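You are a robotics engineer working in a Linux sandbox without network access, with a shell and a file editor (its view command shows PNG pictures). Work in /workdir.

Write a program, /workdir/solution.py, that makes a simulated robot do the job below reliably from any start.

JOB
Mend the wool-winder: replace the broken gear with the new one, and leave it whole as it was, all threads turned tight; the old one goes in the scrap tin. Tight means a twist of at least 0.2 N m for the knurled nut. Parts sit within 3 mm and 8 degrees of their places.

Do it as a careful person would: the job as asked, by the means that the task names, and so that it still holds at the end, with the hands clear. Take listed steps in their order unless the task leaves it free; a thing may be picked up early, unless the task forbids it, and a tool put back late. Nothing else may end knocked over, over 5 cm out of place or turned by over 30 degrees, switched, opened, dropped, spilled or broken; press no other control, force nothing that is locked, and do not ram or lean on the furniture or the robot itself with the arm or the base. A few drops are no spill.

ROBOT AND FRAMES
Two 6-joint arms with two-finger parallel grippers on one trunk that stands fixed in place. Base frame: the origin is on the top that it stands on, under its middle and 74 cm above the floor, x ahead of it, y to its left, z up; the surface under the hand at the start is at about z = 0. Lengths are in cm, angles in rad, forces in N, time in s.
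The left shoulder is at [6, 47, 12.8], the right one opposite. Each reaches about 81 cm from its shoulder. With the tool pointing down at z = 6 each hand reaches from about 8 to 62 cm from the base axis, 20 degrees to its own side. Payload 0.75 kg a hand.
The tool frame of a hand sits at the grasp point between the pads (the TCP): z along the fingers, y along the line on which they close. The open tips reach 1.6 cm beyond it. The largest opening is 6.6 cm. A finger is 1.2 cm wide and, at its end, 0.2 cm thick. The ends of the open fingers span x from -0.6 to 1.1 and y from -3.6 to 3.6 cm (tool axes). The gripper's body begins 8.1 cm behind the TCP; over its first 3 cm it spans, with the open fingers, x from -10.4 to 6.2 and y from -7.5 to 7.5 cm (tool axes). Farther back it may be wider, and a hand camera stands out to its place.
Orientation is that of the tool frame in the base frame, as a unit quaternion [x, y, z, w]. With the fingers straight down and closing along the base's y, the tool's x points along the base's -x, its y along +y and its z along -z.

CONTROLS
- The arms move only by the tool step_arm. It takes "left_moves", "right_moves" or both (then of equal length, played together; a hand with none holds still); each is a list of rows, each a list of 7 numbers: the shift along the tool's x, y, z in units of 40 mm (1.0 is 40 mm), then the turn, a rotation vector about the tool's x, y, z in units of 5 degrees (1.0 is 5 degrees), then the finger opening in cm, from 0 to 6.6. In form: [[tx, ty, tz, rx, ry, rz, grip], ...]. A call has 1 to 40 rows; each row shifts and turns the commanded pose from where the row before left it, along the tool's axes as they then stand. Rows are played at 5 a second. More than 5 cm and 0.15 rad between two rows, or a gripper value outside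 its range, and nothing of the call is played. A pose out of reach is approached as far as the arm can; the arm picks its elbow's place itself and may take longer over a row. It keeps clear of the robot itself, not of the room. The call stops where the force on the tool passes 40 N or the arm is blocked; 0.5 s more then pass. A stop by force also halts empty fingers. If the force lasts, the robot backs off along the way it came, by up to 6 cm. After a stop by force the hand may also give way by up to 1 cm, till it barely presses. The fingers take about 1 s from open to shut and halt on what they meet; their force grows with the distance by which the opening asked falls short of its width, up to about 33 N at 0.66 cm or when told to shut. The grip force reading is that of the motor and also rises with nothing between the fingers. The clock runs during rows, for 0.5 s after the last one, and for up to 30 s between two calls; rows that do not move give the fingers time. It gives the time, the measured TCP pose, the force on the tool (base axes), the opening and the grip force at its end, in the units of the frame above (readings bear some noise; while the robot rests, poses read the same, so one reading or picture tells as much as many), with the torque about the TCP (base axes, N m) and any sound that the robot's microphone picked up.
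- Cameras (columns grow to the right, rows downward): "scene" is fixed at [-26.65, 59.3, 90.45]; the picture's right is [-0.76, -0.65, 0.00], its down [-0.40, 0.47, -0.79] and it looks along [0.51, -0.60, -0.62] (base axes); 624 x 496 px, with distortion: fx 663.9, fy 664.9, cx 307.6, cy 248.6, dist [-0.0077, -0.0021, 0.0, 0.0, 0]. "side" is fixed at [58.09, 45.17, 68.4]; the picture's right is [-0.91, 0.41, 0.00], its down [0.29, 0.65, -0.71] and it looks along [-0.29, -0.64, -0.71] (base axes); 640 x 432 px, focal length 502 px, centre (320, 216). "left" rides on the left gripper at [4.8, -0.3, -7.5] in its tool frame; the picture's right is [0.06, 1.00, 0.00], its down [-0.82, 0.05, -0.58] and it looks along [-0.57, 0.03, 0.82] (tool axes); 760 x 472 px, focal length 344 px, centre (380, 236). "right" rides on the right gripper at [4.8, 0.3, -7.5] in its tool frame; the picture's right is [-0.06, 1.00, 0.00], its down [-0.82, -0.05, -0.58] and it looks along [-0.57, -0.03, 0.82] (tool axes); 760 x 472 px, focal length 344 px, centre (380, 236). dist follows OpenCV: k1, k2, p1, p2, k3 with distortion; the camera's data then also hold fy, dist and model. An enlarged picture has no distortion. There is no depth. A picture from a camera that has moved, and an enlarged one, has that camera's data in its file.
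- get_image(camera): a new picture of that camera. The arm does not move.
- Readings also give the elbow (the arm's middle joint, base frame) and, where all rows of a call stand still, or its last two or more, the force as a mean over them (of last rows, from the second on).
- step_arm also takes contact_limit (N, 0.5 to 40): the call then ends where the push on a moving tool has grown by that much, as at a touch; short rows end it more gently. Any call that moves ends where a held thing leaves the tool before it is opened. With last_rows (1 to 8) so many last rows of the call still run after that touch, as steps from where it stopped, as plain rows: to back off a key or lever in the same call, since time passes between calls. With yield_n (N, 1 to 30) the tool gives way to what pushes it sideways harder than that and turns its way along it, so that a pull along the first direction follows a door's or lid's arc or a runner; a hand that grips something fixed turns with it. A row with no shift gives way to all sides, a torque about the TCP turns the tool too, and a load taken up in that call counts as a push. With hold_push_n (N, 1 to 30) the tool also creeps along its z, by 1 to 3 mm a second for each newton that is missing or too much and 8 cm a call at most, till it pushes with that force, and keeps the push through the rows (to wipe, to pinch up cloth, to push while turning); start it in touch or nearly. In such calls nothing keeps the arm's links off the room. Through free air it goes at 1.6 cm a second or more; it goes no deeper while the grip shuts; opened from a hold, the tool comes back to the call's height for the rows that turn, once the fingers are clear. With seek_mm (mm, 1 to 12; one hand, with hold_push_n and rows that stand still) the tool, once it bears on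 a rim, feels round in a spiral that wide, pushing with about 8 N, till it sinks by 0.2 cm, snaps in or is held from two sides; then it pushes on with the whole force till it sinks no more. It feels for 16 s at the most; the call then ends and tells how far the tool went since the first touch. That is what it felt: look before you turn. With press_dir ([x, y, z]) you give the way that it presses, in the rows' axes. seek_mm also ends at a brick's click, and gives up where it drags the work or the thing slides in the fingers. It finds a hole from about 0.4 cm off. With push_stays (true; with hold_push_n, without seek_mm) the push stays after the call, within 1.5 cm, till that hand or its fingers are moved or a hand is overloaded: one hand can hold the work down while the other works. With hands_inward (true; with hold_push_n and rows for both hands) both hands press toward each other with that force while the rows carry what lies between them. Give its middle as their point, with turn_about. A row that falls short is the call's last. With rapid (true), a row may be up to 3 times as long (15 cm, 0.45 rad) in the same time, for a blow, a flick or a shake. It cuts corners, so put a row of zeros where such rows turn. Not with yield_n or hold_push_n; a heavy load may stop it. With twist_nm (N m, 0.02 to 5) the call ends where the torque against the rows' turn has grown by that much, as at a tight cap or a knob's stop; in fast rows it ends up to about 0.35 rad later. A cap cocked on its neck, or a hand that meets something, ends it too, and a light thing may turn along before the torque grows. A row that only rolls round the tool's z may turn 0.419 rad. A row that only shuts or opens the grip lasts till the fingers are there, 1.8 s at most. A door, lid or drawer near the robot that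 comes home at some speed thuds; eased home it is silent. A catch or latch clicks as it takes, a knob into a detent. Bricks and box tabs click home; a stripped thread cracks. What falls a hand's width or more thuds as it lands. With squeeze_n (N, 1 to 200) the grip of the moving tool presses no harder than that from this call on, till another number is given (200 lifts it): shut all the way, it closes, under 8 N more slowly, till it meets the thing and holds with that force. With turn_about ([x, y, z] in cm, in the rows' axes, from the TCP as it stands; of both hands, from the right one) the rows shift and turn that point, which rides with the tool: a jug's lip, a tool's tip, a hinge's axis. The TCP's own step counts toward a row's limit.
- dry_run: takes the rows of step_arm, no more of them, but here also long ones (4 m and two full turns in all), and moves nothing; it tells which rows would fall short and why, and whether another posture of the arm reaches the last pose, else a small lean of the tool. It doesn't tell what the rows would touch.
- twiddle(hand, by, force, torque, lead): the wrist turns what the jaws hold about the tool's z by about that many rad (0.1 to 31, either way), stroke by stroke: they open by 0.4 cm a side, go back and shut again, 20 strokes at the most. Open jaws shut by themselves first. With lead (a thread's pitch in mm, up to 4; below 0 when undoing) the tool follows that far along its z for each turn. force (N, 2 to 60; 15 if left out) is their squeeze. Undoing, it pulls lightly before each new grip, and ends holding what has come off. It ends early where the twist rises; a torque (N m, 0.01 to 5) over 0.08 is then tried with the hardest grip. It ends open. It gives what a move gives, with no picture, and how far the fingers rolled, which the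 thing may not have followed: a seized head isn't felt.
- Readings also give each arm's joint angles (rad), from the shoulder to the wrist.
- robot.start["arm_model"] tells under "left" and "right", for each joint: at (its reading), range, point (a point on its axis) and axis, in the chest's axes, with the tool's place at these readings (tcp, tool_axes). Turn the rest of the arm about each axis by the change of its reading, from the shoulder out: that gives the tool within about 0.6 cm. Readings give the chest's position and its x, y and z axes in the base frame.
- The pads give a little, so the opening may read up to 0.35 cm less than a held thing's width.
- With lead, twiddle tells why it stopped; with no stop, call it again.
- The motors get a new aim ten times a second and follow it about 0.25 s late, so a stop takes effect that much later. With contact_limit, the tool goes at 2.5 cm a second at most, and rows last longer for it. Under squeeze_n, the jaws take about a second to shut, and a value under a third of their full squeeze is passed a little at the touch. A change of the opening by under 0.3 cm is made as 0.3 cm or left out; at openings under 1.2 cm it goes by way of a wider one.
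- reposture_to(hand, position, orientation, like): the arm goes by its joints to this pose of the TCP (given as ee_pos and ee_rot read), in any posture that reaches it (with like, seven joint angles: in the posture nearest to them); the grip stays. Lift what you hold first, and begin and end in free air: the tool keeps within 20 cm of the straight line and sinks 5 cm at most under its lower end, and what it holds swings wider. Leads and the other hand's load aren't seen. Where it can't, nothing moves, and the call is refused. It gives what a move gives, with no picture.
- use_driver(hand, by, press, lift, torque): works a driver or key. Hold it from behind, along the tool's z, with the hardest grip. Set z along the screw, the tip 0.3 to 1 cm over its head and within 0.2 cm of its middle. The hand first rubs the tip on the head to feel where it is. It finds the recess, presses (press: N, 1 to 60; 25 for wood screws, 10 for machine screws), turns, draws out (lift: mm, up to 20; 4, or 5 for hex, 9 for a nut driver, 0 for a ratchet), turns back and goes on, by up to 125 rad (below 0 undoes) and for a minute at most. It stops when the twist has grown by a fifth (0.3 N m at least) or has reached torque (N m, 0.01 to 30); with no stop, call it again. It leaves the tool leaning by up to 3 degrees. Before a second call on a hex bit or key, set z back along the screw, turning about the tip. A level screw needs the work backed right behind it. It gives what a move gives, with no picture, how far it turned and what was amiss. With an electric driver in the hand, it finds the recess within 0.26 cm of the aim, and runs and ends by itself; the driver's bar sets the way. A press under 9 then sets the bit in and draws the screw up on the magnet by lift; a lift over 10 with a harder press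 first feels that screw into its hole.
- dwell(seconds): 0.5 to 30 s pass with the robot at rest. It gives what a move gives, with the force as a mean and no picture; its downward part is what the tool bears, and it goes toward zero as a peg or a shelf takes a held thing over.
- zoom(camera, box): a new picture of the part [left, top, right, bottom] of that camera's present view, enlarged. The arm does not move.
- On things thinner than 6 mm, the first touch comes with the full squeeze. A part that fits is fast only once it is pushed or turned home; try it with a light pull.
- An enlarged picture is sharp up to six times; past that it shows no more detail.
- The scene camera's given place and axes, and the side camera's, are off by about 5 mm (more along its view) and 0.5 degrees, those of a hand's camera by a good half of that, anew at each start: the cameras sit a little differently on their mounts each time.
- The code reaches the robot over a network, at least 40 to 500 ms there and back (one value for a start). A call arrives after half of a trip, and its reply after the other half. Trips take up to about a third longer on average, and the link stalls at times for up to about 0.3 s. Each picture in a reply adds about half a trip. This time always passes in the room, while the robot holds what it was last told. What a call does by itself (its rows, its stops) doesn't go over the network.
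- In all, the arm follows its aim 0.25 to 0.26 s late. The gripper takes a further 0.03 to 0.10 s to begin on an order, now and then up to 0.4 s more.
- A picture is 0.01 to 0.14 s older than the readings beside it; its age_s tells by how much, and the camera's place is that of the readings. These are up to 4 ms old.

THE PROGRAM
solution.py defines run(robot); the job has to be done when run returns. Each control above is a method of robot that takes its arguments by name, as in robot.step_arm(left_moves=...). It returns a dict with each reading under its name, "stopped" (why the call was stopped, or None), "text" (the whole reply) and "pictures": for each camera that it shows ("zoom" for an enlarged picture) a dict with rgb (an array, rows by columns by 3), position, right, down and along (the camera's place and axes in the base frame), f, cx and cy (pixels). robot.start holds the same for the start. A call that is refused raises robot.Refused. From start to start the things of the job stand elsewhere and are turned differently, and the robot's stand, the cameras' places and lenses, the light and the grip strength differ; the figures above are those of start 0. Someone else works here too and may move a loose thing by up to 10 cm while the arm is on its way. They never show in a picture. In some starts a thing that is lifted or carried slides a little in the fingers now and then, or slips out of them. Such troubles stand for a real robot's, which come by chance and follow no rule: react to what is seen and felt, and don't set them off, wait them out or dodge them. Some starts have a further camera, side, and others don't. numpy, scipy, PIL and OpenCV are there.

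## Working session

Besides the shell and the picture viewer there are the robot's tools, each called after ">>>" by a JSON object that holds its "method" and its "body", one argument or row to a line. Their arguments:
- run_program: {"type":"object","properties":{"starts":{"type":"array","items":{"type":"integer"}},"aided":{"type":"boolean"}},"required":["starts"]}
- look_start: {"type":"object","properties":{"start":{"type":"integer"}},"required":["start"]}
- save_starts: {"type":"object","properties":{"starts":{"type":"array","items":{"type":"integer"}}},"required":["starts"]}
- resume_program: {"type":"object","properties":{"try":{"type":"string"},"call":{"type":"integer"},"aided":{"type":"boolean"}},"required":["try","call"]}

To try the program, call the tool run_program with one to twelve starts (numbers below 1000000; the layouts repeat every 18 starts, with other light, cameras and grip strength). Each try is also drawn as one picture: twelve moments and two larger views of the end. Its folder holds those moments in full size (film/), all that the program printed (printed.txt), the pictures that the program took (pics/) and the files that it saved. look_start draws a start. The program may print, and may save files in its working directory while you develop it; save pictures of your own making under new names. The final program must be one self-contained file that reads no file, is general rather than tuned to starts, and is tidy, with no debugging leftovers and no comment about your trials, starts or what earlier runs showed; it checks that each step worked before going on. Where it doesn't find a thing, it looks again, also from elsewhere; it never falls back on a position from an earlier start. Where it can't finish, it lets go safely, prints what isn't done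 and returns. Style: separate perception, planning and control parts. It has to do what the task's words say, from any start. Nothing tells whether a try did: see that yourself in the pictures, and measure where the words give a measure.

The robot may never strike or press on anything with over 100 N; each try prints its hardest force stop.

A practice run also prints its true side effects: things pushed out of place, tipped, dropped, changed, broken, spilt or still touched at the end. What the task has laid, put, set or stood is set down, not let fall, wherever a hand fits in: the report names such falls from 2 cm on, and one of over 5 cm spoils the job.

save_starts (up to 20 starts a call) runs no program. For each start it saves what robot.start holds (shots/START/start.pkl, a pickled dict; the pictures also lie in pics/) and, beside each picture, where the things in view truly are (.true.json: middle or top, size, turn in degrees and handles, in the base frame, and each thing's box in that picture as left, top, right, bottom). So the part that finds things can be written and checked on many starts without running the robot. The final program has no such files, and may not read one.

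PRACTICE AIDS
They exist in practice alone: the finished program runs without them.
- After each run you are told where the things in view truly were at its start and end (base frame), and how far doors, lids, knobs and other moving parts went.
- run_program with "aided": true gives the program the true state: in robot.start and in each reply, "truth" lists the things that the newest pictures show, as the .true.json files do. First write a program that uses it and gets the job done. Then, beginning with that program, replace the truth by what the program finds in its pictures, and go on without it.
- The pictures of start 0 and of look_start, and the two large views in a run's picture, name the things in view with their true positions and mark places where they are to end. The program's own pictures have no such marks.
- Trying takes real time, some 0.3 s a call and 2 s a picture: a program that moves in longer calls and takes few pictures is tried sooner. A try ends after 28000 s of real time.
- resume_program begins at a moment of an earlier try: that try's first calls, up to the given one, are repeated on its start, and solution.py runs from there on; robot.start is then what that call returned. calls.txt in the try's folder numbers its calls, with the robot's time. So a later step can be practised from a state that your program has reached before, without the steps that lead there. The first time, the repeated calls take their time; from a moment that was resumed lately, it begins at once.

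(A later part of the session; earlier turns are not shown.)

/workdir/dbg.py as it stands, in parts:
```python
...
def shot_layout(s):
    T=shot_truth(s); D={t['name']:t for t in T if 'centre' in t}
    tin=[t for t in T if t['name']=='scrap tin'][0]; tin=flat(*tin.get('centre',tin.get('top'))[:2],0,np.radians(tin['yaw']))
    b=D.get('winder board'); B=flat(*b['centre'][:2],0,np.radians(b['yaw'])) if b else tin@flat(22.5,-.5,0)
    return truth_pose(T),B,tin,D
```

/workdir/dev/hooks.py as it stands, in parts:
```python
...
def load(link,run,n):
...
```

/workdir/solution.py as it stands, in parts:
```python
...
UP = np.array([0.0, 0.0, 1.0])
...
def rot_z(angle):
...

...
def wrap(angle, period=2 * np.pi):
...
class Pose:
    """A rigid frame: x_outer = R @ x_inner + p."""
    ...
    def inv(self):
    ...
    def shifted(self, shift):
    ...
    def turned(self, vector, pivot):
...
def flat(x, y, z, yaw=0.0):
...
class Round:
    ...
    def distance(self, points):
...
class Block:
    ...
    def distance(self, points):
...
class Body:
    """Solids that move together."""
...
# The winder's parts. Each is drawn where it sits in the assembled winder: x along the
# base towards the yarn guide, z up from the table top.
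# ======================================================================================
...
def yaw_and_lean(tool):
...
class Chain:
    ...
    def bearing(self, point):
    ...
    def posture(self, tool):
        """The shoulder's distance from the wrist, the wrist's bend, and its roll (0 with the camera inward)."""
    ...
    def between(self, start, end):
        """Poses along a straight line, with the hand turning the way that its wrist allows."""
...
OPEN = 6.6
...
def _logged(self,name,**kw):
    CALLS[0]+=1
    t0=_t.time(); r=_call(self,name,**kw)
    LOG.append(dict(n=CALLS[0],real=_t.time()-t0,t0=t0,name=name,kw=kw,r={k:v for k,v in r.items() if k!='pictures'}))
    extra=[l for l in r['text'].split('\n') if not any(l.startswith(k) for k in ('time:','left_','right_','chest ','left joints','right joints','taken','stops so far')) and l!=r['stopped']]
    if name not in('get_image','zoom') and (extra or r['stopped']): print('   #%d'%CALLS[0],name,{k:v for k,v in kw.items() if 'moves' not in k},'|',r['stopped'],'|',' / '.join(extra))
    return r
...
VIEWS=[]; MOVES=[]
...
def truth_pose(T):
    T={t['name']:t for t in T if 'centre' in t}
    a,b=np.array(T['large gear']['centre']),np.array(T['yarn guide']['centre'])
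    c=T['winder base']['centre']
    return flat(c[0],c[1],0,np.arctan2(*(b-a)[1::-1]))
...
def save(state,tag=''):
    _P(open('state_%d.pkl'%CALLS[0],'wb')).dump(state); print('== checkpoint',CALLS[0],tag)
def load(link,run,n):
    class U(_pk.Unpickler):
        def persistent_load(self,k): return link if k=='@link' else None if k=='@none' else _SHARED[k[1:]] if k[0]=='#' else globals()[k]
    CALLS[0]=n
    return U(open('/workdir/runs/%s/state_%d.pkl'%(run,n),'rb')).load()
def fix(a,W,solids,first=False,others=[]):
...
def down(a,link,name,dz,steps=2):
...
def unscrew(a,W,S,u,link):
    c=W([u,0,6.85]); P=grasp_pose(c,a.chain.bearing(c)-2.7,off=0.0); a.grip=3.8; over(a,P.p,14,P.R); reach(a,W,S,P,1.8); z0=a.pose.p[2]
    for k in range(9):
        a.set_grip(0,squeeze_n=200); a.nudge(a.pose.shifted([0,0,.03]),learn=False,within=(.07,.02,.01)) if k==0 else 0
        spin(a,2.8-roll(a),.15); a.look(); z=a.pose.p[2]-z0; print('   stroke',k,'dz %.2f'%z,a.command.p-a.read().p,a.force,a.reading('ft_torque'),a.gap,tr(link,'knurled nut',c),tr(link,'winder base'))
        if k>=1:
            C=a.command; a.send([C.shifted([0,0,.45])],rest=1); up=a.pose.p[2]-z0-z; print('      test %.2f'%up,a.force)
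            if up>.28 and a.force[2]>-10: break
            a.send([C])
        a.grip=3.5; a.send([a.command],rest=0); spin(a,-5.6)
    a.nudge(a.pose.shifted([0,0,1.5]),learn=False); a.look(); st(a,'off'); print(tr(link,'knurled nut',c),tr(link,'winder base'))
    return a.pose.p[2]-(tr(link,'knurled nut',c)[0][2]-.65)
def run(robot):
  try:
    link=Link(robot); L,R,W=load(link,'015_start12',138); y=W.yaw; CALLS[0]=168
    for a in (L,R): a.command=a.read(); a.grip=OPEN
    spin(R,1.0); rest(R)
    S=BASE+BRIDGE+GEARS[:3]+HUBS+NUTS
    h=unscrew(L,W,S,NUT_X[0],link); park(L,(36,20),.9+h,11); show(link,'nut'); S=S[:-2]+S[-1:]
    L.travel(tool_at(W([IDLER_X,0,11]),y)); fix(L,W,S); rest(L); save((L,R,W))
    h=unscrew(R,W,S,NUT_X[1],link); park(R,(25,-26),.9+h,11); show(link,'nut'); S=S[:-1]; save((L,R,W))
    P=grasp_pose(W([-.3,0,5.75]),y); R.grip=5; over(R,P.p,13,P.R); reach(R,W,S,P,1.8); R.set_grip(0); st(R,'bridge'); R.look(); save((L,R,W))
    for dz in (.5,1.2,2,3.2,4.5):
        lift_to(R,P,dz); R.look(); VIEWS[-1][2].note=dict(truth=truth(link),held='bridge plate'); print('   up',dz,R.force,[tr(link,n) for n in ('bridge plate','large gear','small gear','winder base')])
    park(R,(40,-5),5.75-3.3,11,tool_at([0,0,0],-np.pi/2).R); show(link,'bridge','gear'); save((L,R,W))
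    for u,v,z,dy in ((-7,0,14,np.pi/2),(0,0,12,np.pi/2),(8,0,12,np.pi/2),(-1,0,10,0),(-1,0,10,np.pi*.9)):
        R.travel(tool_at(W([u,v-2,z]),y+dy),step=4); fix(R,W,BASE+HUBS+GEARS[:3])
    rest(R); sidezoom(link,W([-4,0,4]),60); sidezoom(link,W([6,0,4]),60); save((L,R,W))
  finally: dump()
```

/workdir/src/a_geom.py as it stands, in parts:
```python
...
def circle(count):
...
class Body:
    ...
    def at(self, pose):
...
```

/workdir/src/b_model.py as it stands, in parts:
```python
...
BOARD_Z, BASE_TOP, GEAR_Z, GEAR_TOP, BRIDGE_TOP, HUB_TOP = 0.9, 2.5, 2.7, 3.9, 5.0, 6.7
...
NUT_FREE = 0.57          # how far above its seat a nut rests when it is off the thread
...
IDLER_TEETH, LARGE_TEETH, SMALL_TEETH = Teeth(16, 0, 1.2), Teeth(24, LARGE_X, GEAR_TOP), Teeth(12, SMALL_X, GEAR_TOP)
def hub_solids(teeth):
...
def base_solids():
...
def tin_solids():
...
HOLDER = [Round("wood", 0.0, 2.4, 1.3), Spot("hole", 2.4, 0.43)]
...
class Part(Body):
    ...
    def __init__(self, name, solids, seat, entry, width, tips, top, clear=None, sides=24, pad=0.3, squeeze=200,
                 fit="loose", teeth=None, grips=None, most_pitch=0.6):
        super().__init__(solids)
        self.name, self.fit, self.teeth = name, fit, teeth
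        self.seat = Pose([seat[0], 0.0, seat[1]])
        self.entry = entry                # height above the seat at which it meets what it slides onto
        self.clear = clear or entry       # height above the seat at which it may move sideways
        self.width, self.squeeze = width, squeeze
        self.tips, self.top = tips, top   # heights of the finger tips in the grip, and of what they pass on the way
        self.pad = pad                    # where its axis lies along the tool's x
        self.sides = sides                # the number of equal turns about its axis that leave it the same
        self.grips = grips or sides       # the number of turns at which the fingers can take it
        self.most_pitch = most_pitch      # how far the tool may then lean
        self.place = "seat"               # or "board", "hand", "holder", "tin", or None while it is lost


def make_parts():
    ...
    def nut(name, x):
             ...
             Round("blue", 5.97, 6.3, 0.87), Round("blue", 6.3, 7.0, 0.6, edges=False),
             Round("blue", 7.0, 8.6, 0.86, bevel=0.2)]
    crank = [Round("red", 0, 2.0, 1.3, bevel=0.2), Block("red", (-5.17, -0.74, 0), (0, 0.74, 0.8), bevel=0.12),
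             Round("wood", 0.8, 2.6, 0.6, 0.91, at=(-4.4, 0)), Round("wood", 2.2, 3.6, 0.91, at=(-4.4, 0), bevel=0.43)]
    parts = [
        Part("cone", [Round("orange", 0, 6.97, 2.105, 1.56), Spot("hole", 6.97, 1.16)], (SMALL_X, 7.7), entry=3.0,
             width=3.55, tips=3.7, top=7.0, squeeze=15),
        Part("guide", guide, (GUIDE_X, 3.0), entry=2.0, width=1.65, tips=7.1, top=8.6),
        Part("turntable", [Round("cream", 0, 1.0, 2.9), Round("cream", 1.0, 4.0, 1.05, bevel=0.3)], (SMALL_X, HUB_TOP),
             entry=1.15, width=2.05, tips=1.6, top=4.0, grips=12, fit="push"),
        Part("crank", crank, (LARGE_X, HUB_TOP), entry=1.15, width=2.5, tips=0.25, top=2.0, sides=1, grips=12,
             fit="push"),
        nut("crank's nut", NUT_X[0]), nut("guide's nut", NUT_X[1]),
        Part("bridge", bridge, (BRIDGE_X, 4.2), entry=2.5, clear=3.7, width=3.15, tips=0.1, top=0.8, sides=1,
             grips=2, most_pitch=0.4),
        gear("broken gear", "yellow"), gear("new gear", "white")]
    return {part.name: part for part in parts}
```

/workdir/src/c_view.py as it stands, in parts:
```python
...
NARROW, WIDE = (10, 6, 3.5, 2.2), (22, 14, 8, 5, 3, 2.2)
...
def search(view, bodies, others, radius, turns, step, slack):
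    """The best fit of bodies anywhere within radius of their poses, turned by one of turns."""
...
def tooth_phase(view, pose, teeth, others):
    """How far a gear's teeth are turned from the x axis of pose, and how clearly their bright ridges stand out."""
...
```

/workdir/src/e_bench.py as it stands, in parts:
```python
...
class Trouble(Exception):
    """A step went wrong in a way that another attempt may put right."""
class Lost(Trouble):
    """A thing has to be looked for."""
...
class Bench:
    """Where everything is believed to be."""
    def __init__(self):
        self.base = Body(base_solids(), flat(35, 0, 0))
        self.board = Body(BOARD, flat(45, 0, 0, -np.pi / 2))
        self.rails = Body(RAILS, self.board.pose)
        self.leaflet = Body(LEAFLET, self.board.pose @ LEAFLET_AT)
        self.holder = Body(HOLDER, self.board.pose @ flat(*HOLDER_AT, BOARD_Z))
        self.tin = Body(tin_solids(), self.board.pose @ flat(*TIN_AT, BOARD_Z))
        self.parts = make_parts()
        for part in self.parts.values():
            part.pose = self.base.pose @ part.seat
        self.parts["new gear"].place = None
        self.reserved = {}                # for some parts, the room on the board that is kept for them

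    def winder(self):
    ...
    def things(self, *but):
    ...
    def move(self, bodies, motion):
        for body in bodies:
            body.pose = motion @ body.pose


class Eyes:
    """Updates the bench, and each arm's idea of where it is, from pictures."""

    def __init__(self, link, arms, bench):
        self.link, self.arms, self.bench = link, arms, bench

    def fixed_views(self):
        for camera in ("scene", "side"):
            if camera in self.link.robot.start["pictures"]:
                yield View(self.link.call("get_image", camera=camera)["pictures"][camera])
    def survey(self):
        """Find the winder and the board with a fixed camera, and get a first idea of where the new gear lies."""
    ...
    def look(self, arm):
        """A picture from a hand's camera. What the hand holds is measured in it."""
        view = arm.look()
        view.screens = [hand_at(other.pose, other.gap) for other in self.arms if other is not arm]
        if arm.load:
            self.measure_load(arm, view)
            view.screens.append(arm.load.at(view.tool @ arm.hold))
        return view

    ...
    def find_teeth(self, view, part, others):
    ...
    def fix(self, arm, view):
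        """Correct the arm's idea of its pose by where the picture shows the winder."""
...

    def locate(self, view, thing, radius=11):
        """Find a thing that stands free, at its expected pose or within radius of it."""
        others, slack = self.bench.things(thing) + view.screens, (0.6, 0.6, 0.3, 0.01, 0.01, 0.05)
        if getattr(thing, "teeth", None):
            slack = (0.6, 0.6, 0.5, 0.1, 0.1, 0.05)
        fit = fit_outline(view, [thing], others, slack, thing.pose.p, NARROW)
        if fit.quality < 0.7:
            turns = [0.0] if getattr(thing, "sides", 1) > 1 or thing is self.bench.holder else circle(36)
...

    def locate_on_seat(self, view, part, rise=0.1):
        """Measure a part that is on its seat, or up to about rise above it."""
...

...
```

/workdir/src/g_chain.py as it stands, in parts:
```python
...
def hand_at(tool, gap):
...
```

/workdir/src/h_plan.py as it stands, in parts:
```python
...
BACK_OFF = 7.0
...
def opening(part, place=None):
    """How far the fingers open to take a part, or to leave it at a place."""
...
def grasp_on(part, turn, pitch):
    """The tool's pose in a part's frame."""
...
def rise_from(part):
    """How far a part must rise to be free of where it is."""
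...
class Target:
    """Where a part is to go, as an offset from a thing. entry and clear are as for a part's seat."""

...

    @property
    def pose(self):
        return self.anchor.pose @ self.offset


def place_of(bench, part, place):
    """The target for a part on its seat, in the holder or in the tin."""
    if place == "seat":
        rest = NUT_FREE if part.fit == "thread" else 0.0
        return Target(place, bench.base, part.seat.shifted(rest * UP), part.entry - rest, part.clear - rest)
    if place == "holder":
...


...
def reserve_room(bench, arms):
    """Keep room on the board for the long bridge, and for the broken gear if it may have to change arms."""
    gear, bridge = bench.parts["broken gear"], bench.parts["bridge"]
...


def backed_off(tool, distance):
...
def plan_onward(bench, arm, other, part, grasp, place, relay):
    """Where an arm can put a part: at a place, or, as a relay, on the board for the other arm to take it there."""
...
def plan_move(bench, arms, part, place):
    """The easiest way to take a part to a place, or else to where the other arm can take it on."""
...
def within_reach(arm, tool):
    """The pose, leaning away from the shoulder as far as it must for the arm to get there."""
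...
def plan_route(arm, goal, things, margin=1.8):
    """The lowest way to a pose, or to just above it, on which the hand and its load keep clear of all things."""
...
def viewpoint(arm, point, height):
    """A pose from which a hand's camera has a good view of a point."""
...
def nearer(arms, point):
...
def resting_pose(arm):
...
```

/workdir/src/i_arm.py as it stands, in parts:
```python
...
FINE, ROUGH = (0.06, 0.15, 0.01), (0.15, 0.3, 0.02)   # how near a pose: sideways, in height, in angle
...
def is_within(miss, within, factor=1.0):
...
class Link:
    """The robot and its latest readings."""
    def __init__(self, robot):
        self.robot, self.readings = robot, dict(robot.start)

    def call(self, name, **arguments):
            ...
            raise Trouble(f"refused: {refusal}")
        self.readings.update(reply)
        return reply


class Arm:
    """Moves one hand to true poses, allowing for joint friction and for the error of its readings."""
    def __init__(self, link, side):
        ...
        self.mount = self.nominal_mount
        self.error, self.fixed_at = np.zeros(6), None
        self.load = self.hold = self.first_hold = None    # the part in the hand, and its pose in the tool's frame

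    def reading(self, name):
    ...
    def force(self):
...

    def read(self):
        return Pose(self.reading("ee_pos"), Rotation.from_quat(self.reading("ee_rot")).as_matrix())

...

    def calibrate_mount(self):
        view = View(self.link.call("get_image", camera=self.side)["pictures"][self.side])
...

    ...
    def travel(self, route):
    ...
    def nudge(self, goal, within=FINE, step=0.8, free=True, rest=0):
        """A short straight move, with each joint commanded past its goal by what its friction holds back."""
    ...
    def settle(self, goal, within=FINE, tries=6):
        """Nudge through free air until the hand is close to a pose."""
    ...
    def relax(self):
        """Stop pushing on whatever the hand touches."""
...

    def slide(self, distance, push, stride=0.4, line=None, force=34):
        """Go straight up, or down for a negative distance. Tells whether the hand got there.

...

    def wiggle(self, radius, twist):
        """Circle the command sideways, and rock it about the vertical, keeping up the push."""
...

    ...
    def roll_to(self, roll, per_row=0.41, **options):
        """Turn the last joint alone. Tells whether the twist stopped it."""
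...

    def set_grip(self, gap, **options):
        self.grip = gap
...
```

```bash
cd /workdir && python3 - <<'EOF'
import pickle,glob
D=pickle.load(open('runs/014_start12/log.pkl','rb'))
for l in D['log']:
    if 'pop' in l['r']['text']: print({k:v for k,v in l['r'].items() if k not in('truth',)}); break
D=pickle.load(open('runs/017_start12/log.pkl','rb'))
for l in D['log']:
    mv=l['kw'].get('left_moves') or l['kw'].get('right_moves')
    if mv and len(mv)>10 and abs(mv[0][5])>4: s='left' if 'left_moves' in l['kw'] else 'right'; print(l['n'],s,round(mv[0][5],1),mv[0][6],l['r'][s+'_ft_torque'],l['r'][s+'_grasp_force'],l['r']['time'])
EOF
cat runs/017_start12/calls.txt | head -5; ls runs/017_start12 runs/017_start12/pics | head -30
```

```text
{'stopped': None, 'text': "time: 105.9\nleft_ee_pos: [29.13, 3.95, 10.41]\nleft_ee_rot: [0.703, -0.646, 0.237, 0.18]\nleft_contact_force: [0.5, 1.9, 16.7]\nleft_mean force: [0.29, 1.16, 16.44]\nleft_ft_torque: [0.19, 0.2, -0.13]\nleft_finger_gap: 0.0\nleft_grasp_force: 25.2\nleft_joint angles: [0.986, 0.201, 0.0, 1.862, 0.438, 0.559, 2.327]\nleft_elbow: [12.5, 37.21, 41.0]\nright_ee_pos: [29.92, -6.4, 10.83]\nright_ee_rot: [0.696, 0.717, 0.014, -0.018]\nright_contact_force: [1.3, 0.8, -6.8]\nright_mean force: [0.1, 0.54, -6.67]\nright_ft_torque: [0.26, -0.19, -0.01]\nright_finger_gap: 2.06\nright_grasp_force: 33.0\nright_joint angles: [1.026, 0.405, 0.0, 1.41, 0.031, 1.292, 2.559]\nright_elbow: [15.01, -32.21, 37.99]\nright joints allow a turn about the tool's z of: [0.349, -5.585]\nchest position: [0.0, 0.01, 12.8]\nchest axes: [[1.0, 0.0, 0.0001], [0.0, 1.0, 0.0], [-0.0001, 0.0, 1.0]]\nheard: pop", 'time': 105.9, 'left_ee_pos': [29.13, 3.95, 10.41], 'left_ee_rot': [0.703, -0.646, 0.237, 0.18], 'left_contact_force': [0.5, 1.9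, 16.7], 'left_mean force': [0.29, 1.16, 16.44], 'left_ft_torque': [0.19, 0.2, -0.13], 'left_finger_gap': 0.0, 'left_grasp_force': 25.2, 'left_joint angles': [0.986, 0.201, 0.0, 1.862, 0.438, 0.559, 2.327], 'left_elbow': [12.5, 37.21, 41.0], 'right_ee_pos': [29.92, -6.4, 10.83], 'right_ee_rot': [0.696, 0.717, 0.014, -0.018], 'right_contact_force': [1.3, 0.8, -6.8], 'right_mean force': [0.1, 0.54, -6.67], 'right_ft_torque': [0.26, -0.19, -0.01], 'right_finger_gap': 2.06, 'right_grasp_force': 33.0, 'right_joint angles': [1.026, 0.405, 0.0, 1.41, 0.031, 1.292, 2.559], 'right_elbow': [15.01, -32.21, 37.99], "right joints allow a turn about the tool's z of": [0.349, -5.585], 'chest position': [0.0, 0.01, 12.8], 'chest axes': [[1.0, 0.0, 0.0001], [0.0, 1.0, 0.0], [-0.0001, 0.0, 1.0]], 'heard': 'pop'}
190 left -4.5 0.0 [0.07, 0.32, -0.01] 33.3 280.6
193 left 4.6 3.5 [-0.14, -0.06, 0.01] 0.0 285.8
195 left -4.6 0.0 [0.14, 0.42, 0.01] 33.3 290.8
200 left 4.6 3.5 [0.07, 0.07, 0.05] 0.0 298.2
202 left -4.6 0.0 [0.14, 0.33, -0.04] 33.6 303.1
207 left 4.6 3.5 [-0.01, -0.03, -0.01] 0.1 310.5
209 left -4.6 0.0 [-0.11, 0.23, 0.01] 32.8 315.5
214 left 4.6 3.5 [0.15, 0.03, -0.02] 0.0 322.8
216 left -4.6 0.0 [0.24, 0.16, -0.05] 33.2 327.8
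221 left 4.6 3.5 [-0.17, -0.12, -0.01] 0.1 335.1
223 left -4.6 0.0 [0.01, 0.37, 0.02] 33.0 340.1
228 left 4.6 3.5 [-0.11, -0.07, 0.02] 0.0 347.4
230 left -4.6 0.0 [0.12, 0.06, 0.01] 32.2 352.4
235 left 4.6 3.5 [0.2, 0.08, -0.03] 0.0 359.8
237 left -4.6 0.0 [-0.03, 0.03, 0.03] 32.8 364.7
242 left 4.6 3.5 [0.19, 0.07, 0.04] 0.0 372.1
244 left -4.6 0.0 [-0.08, 0.01, -0.01] 33.2 377.1
249 left 4.6 3.5 [-0.21, -0.07, 0.03] 0.1 384.4
285 right -4.5 0.0 [-0.21, -0.1, -0.07] 33.0 441.4
288 right 4.6 3.5 [0.12, -0.07, 0.02] 0.1 446.6
290 right -4.6 0.0 [-0.12, -0.01, -0.08] 33.3 451.8
295 right 4.6 3.5 [-0.25, 0.19, 0.02] 0.1 459.1
297 right -4.6 0.0 [-0.36, -0.03, 0.03] 32.8 464.4
302 right 4.6 3.5 [0.12, -0.04, -0.03] 0.1 471.9
304 right -4.6 0.0 [-0.36, -0.06, -0.03] 33.1 476.8
309 right 4.6 3.5 [-0.28, 0.14, 0.04] 0.1 484.2
311 right -4.6 0.0 [-0.34, 0.0, 0.01] 33.1 489.5
316 right 4.6 3.5 [0.09, -0.13, 0.07] 0.1 496.9
318 right -4.6 0.0 [-0.37, 0.01, 0.01] 32.4 501.9
323 right 4.6 3.5 [-0.27, 0.13, 0.06] 0.1 509.2
325 right -4.6 0.0 [-0.11, -0.01, 0.03] 32.6 514.2
330 right 4.6 3.5 [0.13, -0.22, 0.02] 0.0 521.6
332 right -4.6 0.0 [-0.26, 0.15, 0.04] 32.5 526.6
337 right 4.6 3.5 [-0.13, 0.04, 0.02] 0.2 533.9
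339 right -4.6 0.0 [-0.2, 0.13, 0.03] 33.1 538.9
344 right 4.6 3.5 [-0.26, 0.12, 0.03] 0.0 546.3
1 0.2 s get_image
2 3.4 s step_arm
3 3.6 s get_image
4 6.8 s step_arm
5 9.9 s step_arm
runs/017_start12:
calls.txt
film
film.png
log.pkl
pics
printed.txt
solution.py
state_265.pkl
state_357.pkl
state_374.pkl
state_395.pkl
state_410.pkl

runs/017_start12/pics:
200_scene.json
200_scene.png
208_left.json
208_left.png
212_left.json
212_left.png
219_left.json
219_left.png
225_left.json
225_left.png
231_left.json
231_left.png
239_left.json
239_left.png
246_left.json
```

```bash
cd /workdir && cat > src/j_skills.py <<'EOF'
# ======================================================================================
# Control: the skills of the two arms
# ======================================================================================

STROKE, NUT_GAP = 2.8, 3.6      # a stroke on a nut runs between these rolls of the wrist; the opening between strokes
TIGHT = 0.28                    # N m
FEEL = [(0.0, 0.0)] * 2 + [radius * rot_z(angle)[:2, 0] for radius, first in ((0.12, 0.0), (0.22, 0.6))
                           for angle in first + circle(5) * 2]


class Hands:
    """Takes, carries, fits and turns the parts."""

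    def __init__(self, robot):
        self.link, self.bench = Link(robot), Bench()
        self.arms = [Arm(self.link, "left"), Arm(self.link, "right")]
        self.eyes = Eyes(self.link, self.arms, self.bench)
        self.at_work = list(self.arms)

    def other(self, arm):
        return self.arms[arm is self.arms[0]]

    def fly(self, arm, goal, alone=True):
        """Go through free air to a pose, or to just above it. The other arm makes way first."""
        other = self.other(arm)
        if alone:
            self.rest(other)
        if arm not in self.at_work:
            self.at_work.append(arm)
        arm.travel(plan_route(arm, goal, self.bench.things() + [hand_at(other.pose, other.gap)]))

    def rest(self, arm):
        if arm in self.at_work:
            self.fly(arm, resting_pose(arm), alone=False)
            self.at_work.remove(arm)

    def line_up(self, arm, thing, goal, within=FINE):
        """Look at a thing and correct until the hand is at goal(), a pose that depends on what is seen."""
        for attempt in range(6):
            self.eyes.watch(arm, thing)
            miss = arm.miss(goal())
            if is_within(miss, within, 1.6 + 0.3 * attempt):
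                return
            arm.settle(goal(), within if np.linalg.norm(miss[:3]) < 1.5 else ROUGH)
        raise Trouble("the hand does not come to rest where it should")

    def hunt(self, thing):
        """Look for a thing where it was last, and then all over the board."""
        bench, last = self.bench, thing.pose
        grid = [bench.board.pose([x, y, BOARD_Z]) for x in np.arange(-30, 31, 15) for y in (-22, -11, -1)]
        for spot in [last.p] + sorted(grid, key=lambda spot: np.linalg.norm(spot - last.p)):
            arm = nearer(self.arms, spot)
            self.fly(arm, viewpoint(arm, spot, 13))
            thing.pose = flat(*spot[:2], BOARD_Z, last.yaw)
            if self.eyes.locate(self.eyes.look(arm), thing, radius=13, least=0.6):
                return
        thing.pose = last
        raise Trouble("a thing is nowhere to be seen")

    # ---- taking ----

    def reach_for(self, arm, part, grasp, gap):
        """Bring the open fingers round a part."""
        def above():
            return (part.pose @ grasp).shifted((part.top - part.tips + 0.6) * UP)

        arm.grip = gap
        self.fly(arm, above())
        self.line_up(arm, part, above)
        tool = part.pose @ grasp
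        arm.slide(tool.p[2] - arm.pose.p[2], push=0.45, stride=1.0, line=tool)
        if arm.pose.p[2] > tool.p[2] + 0.35:
            raise Trouble(f"the fingers do not get round the {part.name}")

    def grip(self, arm, part, squeeze=None):
        arm.set_grip(0.0, squeeze_n=squeeze or part.squeeze)
        if not arm.holds(part):
            raise Trouble(f"the fingers have missed the {part.name}")

    def withdraw(self, arm, part):
        """Raise the open fingers above a part."""
        arm.slide(part.top - part.tips + 0.7, push=0.6, stride=2.0, line=arm.pose)

    def take(self, part, move):
        arm, screwed = move.arm, part.fit == "thread" and part.place == "seat"
        if screwed:
            self.loosen(arm, part)
        self.reach_for(arm, part, move.grasp, opening(part))
        hold, top = arm.pose.inv() @ part.pose, arm.pose.p[2] + rise_from(part)
        hold.p[1] = 0.0
        self.grip(arm, part)
        if move.hold:
            self.pull_off(arm, part, move.hold)
        elif screwed:
            self.lift_nut(arm, part)
        for _ in range(3):
            if arm.slide(max(top - arm.pose.p[2], 0.0), push=0.7, stride=0.7):
                break
            arm.wiggle(0.4, 0.03)
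        else:
            raise Trouble(f"the {part.name} does not come free")
        if not arm.holds(part):
            raise Trouble(f"the {part.name} has stayed behind")
        arm.load, arm.hold, arm.first_hold, part.place = part, hold, hold, "hand"
        self.bench.reserved.pop(part, None)
        self.eyes.look(arm)
        if move.hold:
            self.rest(self.other(arm))

    def press_with_tips(self, arm, pose, force):
        """Come to a pose on the winder along the shut fingers, and press down there."""
        arm.grip = 0.0
        self.fly(arm, backed_off(pose, BACK_OFF).shifted(0.8 * UP), alone=False)
        self.line_up(arm, self.bench.base, lambda: backed_off(pose, BACK_OFF / 2).shifted(0.8 * UP), ROUGH)
        self.line_up(arm, self.bench.base, lambda: pose.shifted(0.5 * UP), ROUGH)
        arm.slide(-2.5, push=3.0, stride=0.5, line=pose, force=force)

    def pull_off(self, arm, part, hold):
        """Pull a gripped part off its shaft while the other hand keeps the winder down."""
        helper, start = self.other(arm), arm.pose.p[2]
        self.press_with_tips(helper, hold, 22)
        self.link.sounds.clear()
        while "pop" not in self.link.sounds and arm.pose.p[2] < start + 1.6:
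            if not arm.slide(0.4, push=2.2, stride=0.17, force=35, resume=True):
                break
        free = "pop" in self.link.sounds or (arm.force[2] > -14 and arm.pose.p[2] > start + 1.0)
        if not free:
            arm.settle(Pose([*arm.pose.p[:2], start], arm.pose.R), ROUGH, tries=1)
        helper.back_off()
        if not free:
            raise Trouble(f"the {part.name} does not come off")

    # ---- putting ----

    def put(self, arm, target):
        part = arm.load

        def tool(height, aside=(0.0, 0.0)):
            pose = target.pose.shifted([*aside, height])
            if part.teeth and target.place == "seat":
                now = (arm.pose @ arm.hold).yaw - pose.yaw
                pose = pose @ flat(0, 0, 0, now + wrap(self.bench.mesh() - now, part.teeth.pitch))
            return pose @ arm.hold.inv()

        self.fly(arm, tool(target.clear + 0.6))
        if target.place == "board":
            self.eyes.look(arm)
            arm.settle(tool(1.2), ROUGH, tries=3)
        elif target.clear > target.entry:
            self.line_up(arm, target.anchor, lambda: tool(target.clear + 0.5), ROUGH)
        if target.entry:
            self.insert(arm, target, tool)
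        else:
            arm.slide(tool(-0.9).p[2] - arm.pose.p[2], push=0.45, stride=0.5, line=tool(0.0))
            if self.height(arm, target) > 0.9:
                raise Trouble(f"something is in the way of the {part.name}")
        self.release(arm, target)

    def height(self, arm, target):
        return (arm.pose @ arm.hold).p[2] - target.pose.p[2]

    def insert(self, arm, target, tool):
        """Lower a part onto its pin or into its hole; where it catches, lift it and try a little to the side."""
        part, over = arm.load, target.entry + 0.35
        for aside in FEEL:
            self.line_up(arm, target.anchor, lambda: tool(over, aside))
            for shake in (0.0, 0.4, 0.7):
                if shake:
                    arm.wiggle(shake, 0.1 if part.teeth else 0.02)
                arm.slide(-self.height(arm, target) - 0.4, push=0.6, stride=0.5, line=tool(0.0, aside), resume=shake > 0)
                self.eyes.watch(arm, target.anchor)
                if part.fit == "push" and self.height(arm, target) < target.entry - 0.15:
                    arm.slide(-self.height(arm, target) - 0.8, push=3.2, stride=0.3, force=33, resume=True)
                    self.eyes.watch(arm, target.anchor)
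                    return
                if self.height(arm, target) < 0.25:
                    return
            arm.slide(over - self.height(arm, target), push=0.8, stride=0.7)
        raise Trouble(f"the {part.name} does not go in")

    def release(self, arm, target):
        part = arm.load
        arm.relax()
        part.pose, part.place, arm.load = arm.pose @ arm.hold, target.place, None
        arm.set_grip(opening(part, target.place))
        self.withdraw(arm, part)
        self.eyes.watch(arm, part)

    # ---- nuts ----

    def reach_for_stroke(self, arm, nut, roll):
        yaw = arm.chain.bearing(nut.pose.p) + roll
        self.reach_for(arm, nut, grasp_on(nut, yaw - nut.pose.yaw, 0.0), NUT_GAP)

    def swing_back(self, arm, nut, roll):
        """Open, turn the wrist back for another stroke, and centre the fingers on the nut again."""
        arm.set_grip(NUT_GAP)
        arm.roll_to(roll)
        self.eyes.watch(arm, nut)
        arm.settle(nut.pose @ grasp_on(nut, yaw_and_lean(arm.pose)[0] - nut.pose.yaw, 0.0), (0.1, 0.15, 0.015), tries=3)

    def loosen(self, arm, nut):
        """Undo a nut until it no longer rises."""
        self.reach_for_stroke(arm, nut, -STROKE)
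        for _ in range(9):
            last = self.bench.height(nut) > NUT_FREE - 0.1
            self.grip(arm, nut)
            arm.roll_to(STROKE)
            if last:
                break
            self.swing_back(arm, nut, -STROKE)
        arm.set_grip(NUT_GAP)
        self.withdraw(arm, nut)

    def lift_nut(self, arm, nut):
        """Lift a gripped nut a little, and see that the winder does not come with it."""
        start = arm.pose
        arm.slide(0.45, push=0.5, stride=0.25)
        nut.pose = nut.pose.shifted((arm.pose.p[2] - start.p[2]) / 2 * UP)
        self.eyes.watch(arm, nut)
        if self.bench.height(nut) < NUT_FREE + 0.15:
            arm.settle(start, ROUGH, tries=2)
            raise Trouble(f"the {nut.name} is still on its thread")

    def tighten(self, nut):
        """Run a nut down with a light grip, and then turn it tight."""
        arm = nearer(self.arms, nut.pose.p)
        self.reach_for_stroke(arm, nut, STROKE)
        for _ in range(11):
            self.grip(arm, nut, squeeze=8)
            if arm.roll_to(-STROKE + 0.5, twist_nm=0.1) and self.is_tight(arm, nut):
                break
            self.swing_back(arm, nut, STROKE)
        else:
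            raise Trouble(f"the {nut.name} does not get tight")
        arm.set_grip(NUT_GAP)
        self.withdraw(arm, nut)
        self.eyes.watch(arm, nut)
        if self.bench.height(nut) > 0.22:
            raise Trouble(f"the {nut.name} has jammed above the bridge")

    def is_tight(self, arm, nut):
        """Turn on in small steps with the full grip. Tells whether the twist has risen to what is asked for."""
        self.grip(arm, nut)
        while arm.roll > -STROKE:
            arm.roll_to(arm.roll - 0.02)
            if arm.twist > TIGHT:
                arm.relax()
                return True
        return False


EOF
cat > src/z_job.py <<'EOF'
# ======================================================================================
# The job
# ======================================================================================

STEPS = [("cone", "board"), ("guide", "holder"), ("turntable", "board"), ("crank", "board"), ("crank's nut", "board"),
         ("guide's nut", "board"), ("bridge", "board"), ("broken gear", "tin"), ("new gear", "seat"), ("bridge", "seat"),
         ("crank's nut", "seat"), ("guide's nut", "seat"), ("crank's nut", "tight"), ("guide's nut", "tight"),
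         ("guide", "seat"), ("crank", "seat"), ("turntable", "seat"), ("cone", "seat")]
WORDS = {"board": "take the {} off", "holder": "take the {} out", "tin": "put the {} in the scrap tin",
         "seat": "fit the {}", "tight": "tighten the {}"}


class Job:
    """Runs the steps in their order, and puts right what goes wrong on the way."""

    def __init__(self, robot):
        self.hands = Hands(robot)
        self.bench, self.arms, self.eyes = self.hands.bench, self.hands.arms, self.hands.eyes
        self.missing, self.steps = [], list(STEPS)

    def insist(self, action, *arguments):
        for attempt in range(7):
            try:
                if attempt:
                    self.recover(set_down=attempt % 2 == 0)
                self.find_missing()
                return action(*arguments)
            except Trouble as trouble:
                print(f"Trouble: {trouble}.")
                if isinstance(trouble, Lost) and trouble.thing not in self.missing:
                    self.missing.append(trouble.thing)
        raise Trouble("too many attempts have failed")

    def recover(self, set_down):
        """Bring the hands clear of what they touch. A part that is still held is kept, or set down to be taken anew."""
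        for arm in sorted(self.hands.at_work, key=lambda arm: arm.gap):
            part = arm.load
            if part and not arm.holds(part):
                part.pose, part.place, arm.load = arm.pose @ arm.hold, None, None
                self.missing.append(part)
            if arm.load:
                arm.relax()
                arm.slide(2.0, push=0.9, stride=0.7)
            else:
                if arm.grip < arm.gap - 0.5:
                    arm.relax()
                    arm.set_grip(min(OPEN, arm.gap + 1.0))
                arm.back_off()
        for arm in self.arms:
            if arm.load and set_down:
                self.put_held(arm, "board")

    def find_missing(self):
        while self.missing:
            thing = self.missing[0]
            if isinstance(thing, Part):
                thing.place = None
            self.hands.hunt(thing)
            if isinstance(thing, Part):
                thing.place = "board"
            self.missing.pop(0)

    def get_ready(self):
        for arm in self.arms:
            seen = arm.calibrate_mount()
            arm.travel(arm.chain.between(arm.pose, resting_pose(arm)))
            if not (seen or arm.calibrate_mount()):
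                raise Trouble("a hand's camera does not show its fingers")
        self.hands.at_work.clear()
        self.eyes.survey()
        for arm in self.arms:
            self.hands.fly(arm, viewpoint(arm, self.bench.base.pose([-5.0, 0.0, 0.0]), 18))
            self.eyes.watch(arm, self.bench.base)
        self.missing.append(self.bench.parts["new gear"])
        self.find_missing()
        reserve_room(self.bench, self.arms)

    def put_held(self, arm, place):
        """Put what an arm holds at a place, or else on the board."""
        for where, relay in ((place, False), (place, place != "board"), ("board", False)):
            _, target = plan_onward(self.bench, arm, self.hands.other(arm), arm.load, arm.hold.inv(), where, relay)
            if target:
                return self.hands.put(arm, target)
        raise Trouble(f"there is no room for the {arm.load.name}")

    def bring(self, part, place):
        for _ in range(4):
            if part.place == place and (place != "seat" or self.bench.height(part) < part.rest + 0.25):
                return
            if part.place == "hand":
                self.put_held(self.arms[self.arms[1].load is part], place)
            else:
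                move = plan_move(self.bench, self.arms, part, place)
                self.hands.take(part, move)
                self.hands.put(move.arm, move.target)
        raise Trouble(f"the {part.name} does not stay where it is put")

    def do_next_step(self):
        name, goal = self.steps[0]
        if goal == "tight":
            self.insist(self.hands.tighten, self.bench.parts[name])
        else:
            self.insist(self.bring, self.bench.parts[name], goal)
        self.steps.pop(0)

    def finish(self):
        """Let go of anything that is still held, and take the hands away."""
        if self.steps:
            self.recover(set_down=True)
        for arm in self.arms:
            arm.grip = arm.grip if arm.load else OPEN
            self.hands.rest(arm)


def run(robot):
    job = Job(robot)
    try:
        job.insist(job.get_ready)
        while job.steps:
            job.do_next_step()
    except Trouble as trouble:
        print(f"Giving up: {trouble}. Not done: " + "; ".join(WORDS[goal].format(name) for name, goal in job.steps))
    try:
        job.finish()
    except Trouble as trouble:
        print(f"The hands could not be cleared: {trouble}.")
    if not job.steps:
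        print("The winder is mended.")
EOF
python3 - <<'EOF'
s=open('src/i_arm.py').read()
s=s.replace('''        self.robot, self.readings = robot, dict(robot.start)
''','''        self.robot, self.readings, self.sounds = robot, dict(robot.start), []
''')
s=s.replace('''        self.readings.update(reply)
''','''        self.readings.update(reply)
        self.sounds += str(reply.get("heard", "")).replace(",", " ").split()
''')
s=s.replace('''        self.error, self.fixed_at = np.zeros(6), None
''','''        self.error, self.fixed_at, self.stuck = np.zeros(6), None, 0.0
''')
s=s.replace('''    def read(self):
''','''    @property
    def twist(self):
        """The torque with which the hand turns something clockwise."""
        return -self.read().R[:, 2] @ self.reading("ft_torque")

    def holds(self, part):
        return self.grip < self.gap and abs(self.gap - part.width) < 0.3 + 0.12 * part.width

    def read(self):
''')
a=s.index('    def slide('); b=s.index('    def wiggle(')
s=s[:a]+'''    def back_off(self):
        """Leave what the fingers touch or stand round, going back along them."""
        self.relax()
        lifted = self.pose.shifted(0.7 * UP)
        self.travel([lifted, within_reach(self, backed_off(lifted, BACK_OFF - 1))])

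    def slide(self, distance, push, stride, line=None, force=34, resume=False):
        """Go straight up, or down for a negative distance. Tells whether the hand got there.

        It gives up when its aim leads it by push, or at this force. Without a line to keep to it gives way sideways.
        """
        way, start = np.sign(distance), self.pose
        self.stuck = min(self.stuck, push - 0.2) * resume
        while True:
            pose = self.pose
            left = abs(distance) - way * (pose.p[2] - start.p[2])
            if left < 0.1:
                return True
            if self.stuck > push or (self.stuck > 0.3 and -way * self.force[2] > force):
                return False
            lead, R = min(self.stuck + min(left, stride), max(stride, push + 0.15)), (line or start).R
            aim = np.array([*(line or pose)(self.focus)[:2], pose(self.focus)[2] + way * lead])
            self.nudge(Pose(aim - R @ self.focus, R), (0.06, 0.08, 0.012), free=False)
            self.stuck = max(lead - way * (self.pose(self.focus)[2] - pose(self.focus)[2]), 0.0)

'''+s[b:]
open('src/i_arm.py','w').write(s)

s=open('src/b_model.py').read()
s=s.replace('''        self.width, self.squeeze = width, squeeze
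''','''        self.rest = NUT_FREE if fit == "thread" else 0.0
        self.width, self.squeeze = width, squeeze
''')
open('src/b_model.py','w').write(s)
s=open('src/h_plan.py').read()
s=s.replace('''        rest = NUT_FREE if part.fit == "thread" else 0.0
        return Target(place, bench.base, part.seat.shifted(rest * UP), part.entry - rest, part.clear - rest)''','''        return Target(place, bench.base, part.seat.shifted(part.rest * UP), part.entry - part.rest,
                      part.clear - part.rest)''')
open('src/h_plan.py','w').write(s)

s=open('src/e_bench.py').read()
s=s.replace('''        self.reserved = {} ''','''        self.mesh_votes = 0j
        self.reserved = {} ''')
s=s.replace('''            body.pose = motion @ body.pose


class Eyes''','''            body.pose = motion @ body.pose

    def height(self, part):
        """How far a part is above its seat."""
        return part.pose.p[2] - part.seat.p[2]

    def mesh(self):
        """The turn, in the winder's frame, at which the idler's teeth fit between those of its neighbours."""
        return np.angle(self.mesh_votes) / IDLER_TEETH.count


class Eyes''')
a=s.index('    def locate(self'); 
s=s[:a]+'''    def locate(self, view, thing, radius=11, least=0.45):
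        """Find a thing that stands free, at its expected pose or within radius of it."""
        others, slack = self.bench.things(thing) + view.screens, (0.6, 0.6, 0.3, 0.01, 0.01, 0.05)
        fit = fit_outline(view, [thing], others, slack, thing.pose.p, NARROW)
        if fit.quality < 0.7:
            turns = [0.0] if getattr(thing, "sides", 1) > 1 or thing is self.bench.holder else circle(36)
            again = search(view, [thing], others, radius, turns, 0.5, slack)
            fit = again if again.quality > fit.quality + 0.05 else fit
        if fit.quality < 0.8 and getattr(thing, "teeth", None):
            found = thing.at(fit.motion @ thing.pose)
            again = fit_outline(view, [found], others, (0.4, 0.4, 0.4, 0.15, 0.15, 0.01), found.pose.p, NARROW)
            again.motion = again.motion @ fit.motion
            fit = again if again.quality > fit.quality + 0.1 else fit
        if fit.quality < least:
            return False
        thing.pose = fit.motion @ thing.pose
        if isinstance(thing, Part):
            self.find_teeth(view, thing, others)
        return True

    def locate_on_seat(self, view, part):
        """Measure how high a part is on its seat, and how it is turned."""
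        bench, others = self.bench, self.bench.things(part) + view.screens
        part.pose = flat(*bench.base.pose(part.seat.p)[:2], part.pose.p[2], part.pose.yaw)
        fit = fit_outline(view, [part], others, (0.02, 0.02, 0.3, 0.003, 0.003, 0.1), part.pose.p, NARROW)
        if fit.quality < 0.4:
            return False
        part.pose = fit.motion @ part.pose
        self.find_teeth(view, part, others)
        return True

    def read_mesh(self, view):
        bench = self.bench
        bench.mesh_votes /= 2
        for teeth in (LARGE_TEETH, SMALL_TEETH):
            others = bench.things(bench.base) + view.screens + [Body(hub_solids(teeth), bench.base.pose)]
            phase, clarity = tooth_phase(view, bench.base.pose, teeth, others)
            bench.mesh_votes -= clarity * np.exp(-1j * teeth.count * phase)

    def watch(self, arm, thing):
        """Look at a thing that the hand is close to. It is trouble if it is far from where it was expected."""
        view, before = self.look(arm), thing.pose
        if thing in self.bench.winder():
            self.fix(arm, view)
            if arm.load and arm.load.teeth:
                self.read_mesh(view)
            if thing is not self.bench.base and not self.locate_on_seat(view, thing):
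                raise Trouble(f"the {thing.name} is not to be seen on its seat")
        elif not self.locate(view, thing):
            raise Lost(thing)
        elif np.linalg.norm(thing.pose.p - before.p) > 3 or (getattr(thing, "sides", 2) == 1
                                                             and abs(wrap(thing.pose.yaw - before.yaw)) > 0.2):
            raise Trouble("a thing has been moved")


'''
open('src/e_bench.py','w').write(s)
EOF
cat > dev/hooks.py <<'EOF'
import pickle as _pk, time as _t, traceback as _tb
np.set_printoptions(precision=2,suppress=True,linewidth=220)
CALLS=[0]; _LOG=open('log.txt','w'); VIEWS=[]; JOB=[None]
def log(*a): print('#%d'%CALLS[0],*a,file=_LOG,flush=True)
_call=Link.call
def _logged(self,name,**kw):
    CALLS[0]+=1; r=_call(self,name,**kw)
    extra=[l for l in r['text'].split('\n') if not any(l.startswith(k) for k in ('time:','left_','right_','chest ','left joints','right joints','taken','stops so far')) and l!=r['stopped']]
    if name not in('get_image','zoom') and (extra or r['stopped']): log('   !!',name,{k:v for k,v in kw.items() if 'moves' not in k},'|',r['stopped'],'|',' / '.join(extra))
    return r
Link.call=_logged
TRUE={'cone':'winding cone','guide':'yarn guide','turntable':'push-on turntable','crank':'push-on crank',"crank's nut":'knurled nut',"guide's nut":'knurled nut','bridge':'bridge plate','broken gear':'broken gear','new gear':'new gear'}
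def truth(link,name=None):
    T=[t for t in link.readings.get('truth',[]) if 'centre' in t]
    return T if name is None else [t for t in T if t['name']==name]
_REF={}
def true_base(link):
    T={t['name']:t for t in truth(link)}
    if 'winder base' in T:
        b=T['winder base']; c=np.array(b['centre']); k=(c[0],c[1],b['yaw'])
        if _REF.get('k')!=k:
            yaw=np.radians(b['yaw'])
            if 'large gear' in T and 'small gear' in T:
                d=np.array(T['small gear']['centre'])-T['large gear']['centre']; yaw+=np.clip(wrap(np.arctan2(d[1],d[0])-yaw),-.006,.006)
            _REF.update(k=k,W=flat(c[0],c[1],0,yaw))
        _REF['tilt']=b['tilt']
    return _REF.get('W')
def versus(link,bench,part):
    W=true_base(link); T=truth(link,TRUE.get(getattr(part,'name',''),'scrap tin' if part is bench.tin else '-'))
    if W is None or not T: return ''
    M=bench.base.pose@W.inv(); mid=part.pose(part.middle); t=min(T,key=lambda t:np.linalg.norm(M(t['centre'])-mid))
    return 'est-true %s true_in_W %s yaw %.0f/%.0f tilt %.0f/%s'%(bench.base.pose.R.T@(mid-M(t['centre'])),W.inv()(t['centre']),np.degrees(wrap(part.pose.yaw-bench.base.pose.yaw)),np.degrees(wrap(np.radians(t['yaw'])-W.yaw)),np.degrees(part.pose.lean),t['tilt'])
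_FITS=[]
_fo=fit_outline
def fit_outline(*a,**k):
    f=_fo(*a,**k); _FITS.append(f); return f
def _q():
    s=' '.join('%.2f/%d'%(f.share,f.count) for f in _FITS[:7]); _FITS.clear(); return '['+s+']'
def _wrap(cls,name,after=None,before=None):
    f=getattr(cls,name)
    def g(self,*a,**k):
        if before: before(self,*a,**k)
        n=CALLS[0]
        try: r=f(self,*a,**k)
        except Trouble as t:
            if not getattr(t,'told',0): t.told=1; log('   TROUBLE in',name,t,_q())
            raise
        if after: after(self,r,n,*a,**k)
        return r
    setattr(cls,name,g)
def _pp(P): return (P.p,P.R)
def _keep(self,v,n,arm):
    b=self.bench; VIEWS.append(dict(n=CALLS[0],side=arm.side,gap=arm.gap,v=[v],load=arm.load and arm.load.name,first_hold=arm.first_hold and _pp(arm.first_hold),before=_pp(v.tool),mount=_pp(arm.mount),truth=truth(self.link)))
    if len(VIEWS)>1: _close(VIEWS[-2])
    _snap(b)
def _snap(b):
    if VIEWS and 'v' in VIEWS[-1]:
        d=VIEWS[-1]; v=d['v'][0]; d.update(camera=_pp(v.camera),tool=_pp(v.tool),parts={k:(_pp(p.pose),p.place) for k,p in b.parts.items()},fixed={k:_pp(getattr(b,k).pose) for k in('base','board','rails','leaflet','holder','tin')})
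def _close(d): d.pop('v',None)
_al=Arm.look
def _look(self):
    v=_al(self); _FITS.clear(); _keep(JOB[0].eyes,v,0,self); return v
Arm.look=_look
_wrap(Eyes,'measure_load',lambda s,r,n,arm,v:(_snap(s.bench),log('   load',_q(),'hold',arm.hold.p,'d',arm.hold.p-arm.first_hold.p,'gap',arm.gap)))
_wrap(Eyes,'fix',lambda s,r,n,arm,v:(_snap(s.bench),log('   fix',arm.side[0],_q(),arm.error[:3],np.degrees(arm.error[3:]),versus(s.link,s.bench,arm.load) if arm.load else '','BASE TILT %s'%_REF['tilt'] if true_base(s.link) and _REF.get('tilt') else '')))
_wrap(Eyes,'locate',lambda s,r,n,v,t,**k:(_snap(s.bench),log('   locate',getattr(t,'name','tin' if t is s.bench.tin else 'holder'),r,_q(),t.pose.p,versus(s.link,s.bench,t))))
_wrap(Eyes,'locate_on_seat',lambda s,r,n,v,t:(_snap(s.bench),log('   on_seat',t.name,r,_q(),'h %.2f'%s.bench.height(t),versus(s.link,s.bench,t))))
_wrap(Eyes,'read_mesh',lambda s,r,n,v:log('   mesh %.1f |%.2f|'%(np.degrees(s.bench.mesh()),abs(s.bench.mesh_votes)),[(t['name'][0],t['yaw']) for t in truth(s.link) if t['name'] in('large gear','small gear','winder base')]))
_wrap(Eyes,'survey',lambda s,r,n:log('survey',s.bench.base.pose.p,np.degrees(s.bench.base.pose.yaw),'gear',s.bench.parts['new gear'].pose.p))
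_wrap(Arm,'calibrate_mount',lambda s,r,n:log('mount',s.side,r,_q(),s.mount.p-s.nominal_mount.p))
_wrap(Arm,'settle',lambda s,r,n,goal,*a,**k:CALLS[0]>n and log('   settle',CALLS[0]-n,s.miss(goal)[:3],'%.1fdeg'%np.degrees(np.linalg.norm(s.miss(goal)[3:]))))
_Z={}
_wrap(Arm,'slide',lambda s,r,n,d,*a,**k:log('   slide',s.side[0],'%.2f'%d,r,CALLS[0]-n,'moved',s.pose(s.focus)-_Z['p'],'stuck %.2f'%s.stuck,'F',s.force,'gap',s.gap),lambda s,*a,**k:_Z.update(p=s.pose(s.focus)))
_wrap(Arm,'wiggle',lambda s,r,n,*a:log('   wiggle',a,s.pose(s.focus)-_Z['p'],s.force),lambda s,*a,**k:_Z.update(p=s.pose(s.focus)))
_wrap(Arm,'roll_to',lambda s,r,n,*a,**k:log('   roll %.2f'%s.chain.posture(s.read())[2],r,'lag %.3f'%(s.chain.posture(s.read())[2]-s.roll),'twist %.2f'%s.twist,s.force,s.gap,s.reading('grasp_force')))
_wrap(Arm,'set_grip',lambda s,r,n,g,**k:log('   grip',g,s.gap,s.reading('grasp_force'),s.force))
_wrap(Arm,'travel',lambda s,r,n,route:log('   travel',s.side[0],route[-1].p,'top %.1f'%max(p.p[2] for p in route),'miss',s.pose.p-route[-1].p,'t',s.link.readings['time']))
_wrap(Hands,'take',None,lambda s,p,m:log(' take',p.name,'from',p.place,m.arm.side,'pitch %.0f'%np.degrees(np.arccos(np.clip(-m.grasp.R[2,2],-1,1))),'->',m.target.place,m.target.pose.p))
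_wrap(Hands,'put',None,lambda s,a,t:log(' put',a.load.name,t.place))
for _n in('hunt','loosen','tighten','pull_off','release','line_up','reach_for','insert','grip','lift_nut'):
    _wrap(Hands,_n,None,(lambda nm:lambda s,*a,**k:log('  '+nm))(_n) if _n in('hunt','loosen','tighten','pull_off','release') else None)
class _P(_pk.Pickler):
    def persistent_id(self,o):
        if isinstance(o,type) and globals().get(o.__name__) is o and o.__module__==Pose.__module__: return o.__name__
        if isinstance(o,Link): return '@link'
def save(job,tag=''):
    _P(open('state_%d.pkl'%CALLS[0],'wb')).dump(job); log('== checkpoint',tag,'time',job.hands.link.readings['time'],'cpu %.0f'%_t.process_time()); dump()
def load(robot,run,n):
    link=Link(robot)
    class U(_pk.Unpickler):
        def persistent_load(self,k): return link if k=='@link' else globals()[k]
    CALLS[0]=n; job=U(open('/workdir/runs/%s/state_%d.pkl'%(run,n),'rb')).load(); JOB[0]=job
    new=make_parts()
    for k,p in job.bench.parts.items():
        pose,place=p.pose,p.place; p.__dict__.update(new[k].__dict__); p.pose,p.place=pose,place
    for k,solids in (('base',base_solids()),('tin',tin_solids()),('holder',HOLDER)):
        b=getattr(job.bench,k); b.__dict__.update(Body(solids,b.pose).__dict__)
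    return job
def dump(): _pk.dump([{k:x for k,x in d.items() if k!='v'} for d in VIEWS],open('views.pkl','wb'))
def drive(job,count=99,patience=3):
    JOB[0]=job; seen=[0]; _rec=Job.recover
    def rec(self,*a,**k):
        seen[0]+=1; log('RECOVER',a,k)
        if seen[0]>patience: raise KeyboardInterrupt
        return _rec(self,*a,**k)
    Job.recover=rec
    try:
        if CALLS[0]==0: job.insist(job.get_ready); save(job,'ready')
        while job.steps and count:
            step=job.steps[0]; log('STEP',step); job.do_next_step(); save(job,str(step)); count-=1
        if not job.steps: job.finish(); print('finished')
    except BaseException as e:
        log(_tb.format_exc()); print('ended at',job.steps[:1],repr(e))
    finally: dump(); print('calls',CALLS[0],'recoveries',seen[0])
EOF
cat > dev/t.py <<'EOF'
def run(robot): drive(Job(robot),count=4,patience=1)
EOF
cat > build.sh <<'EOF'
#!/bin/bash
cd /workdir
if [ -n "$1" ]; then cat src/[a-z]_*.py dev/hooks.py "$1" > solution.py; else cat src/[a-z]_*.py > solution.py; fi
python3 -m py_compile solution.py
EOF
./build.sh dev/t.py; python3 -m pyflakes solution.py 2>&1 | head; cat runs/017_start12/pics/208_left.json; ls runs/017_start12/pics | tail -3; tail -2 runs/017_start12/calls.txt
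```

```text
python3.13: No module named pyflakes
{"position": [32.63, 5.41, 19.3], "right": [-0.5212, -0.8534, 0.0082], "down": [-0.7326, 0.4523, 0.5087], "along": [-0.4378, 0.2592, -0.8609], "f": 343.6, "cx": 380.0, "cy": 236.0, "age_s": 0.04}457_scene.png
458_zoom.json
458_zoom.png
409 624.5 s get_image
410 624.9 s zoom
```

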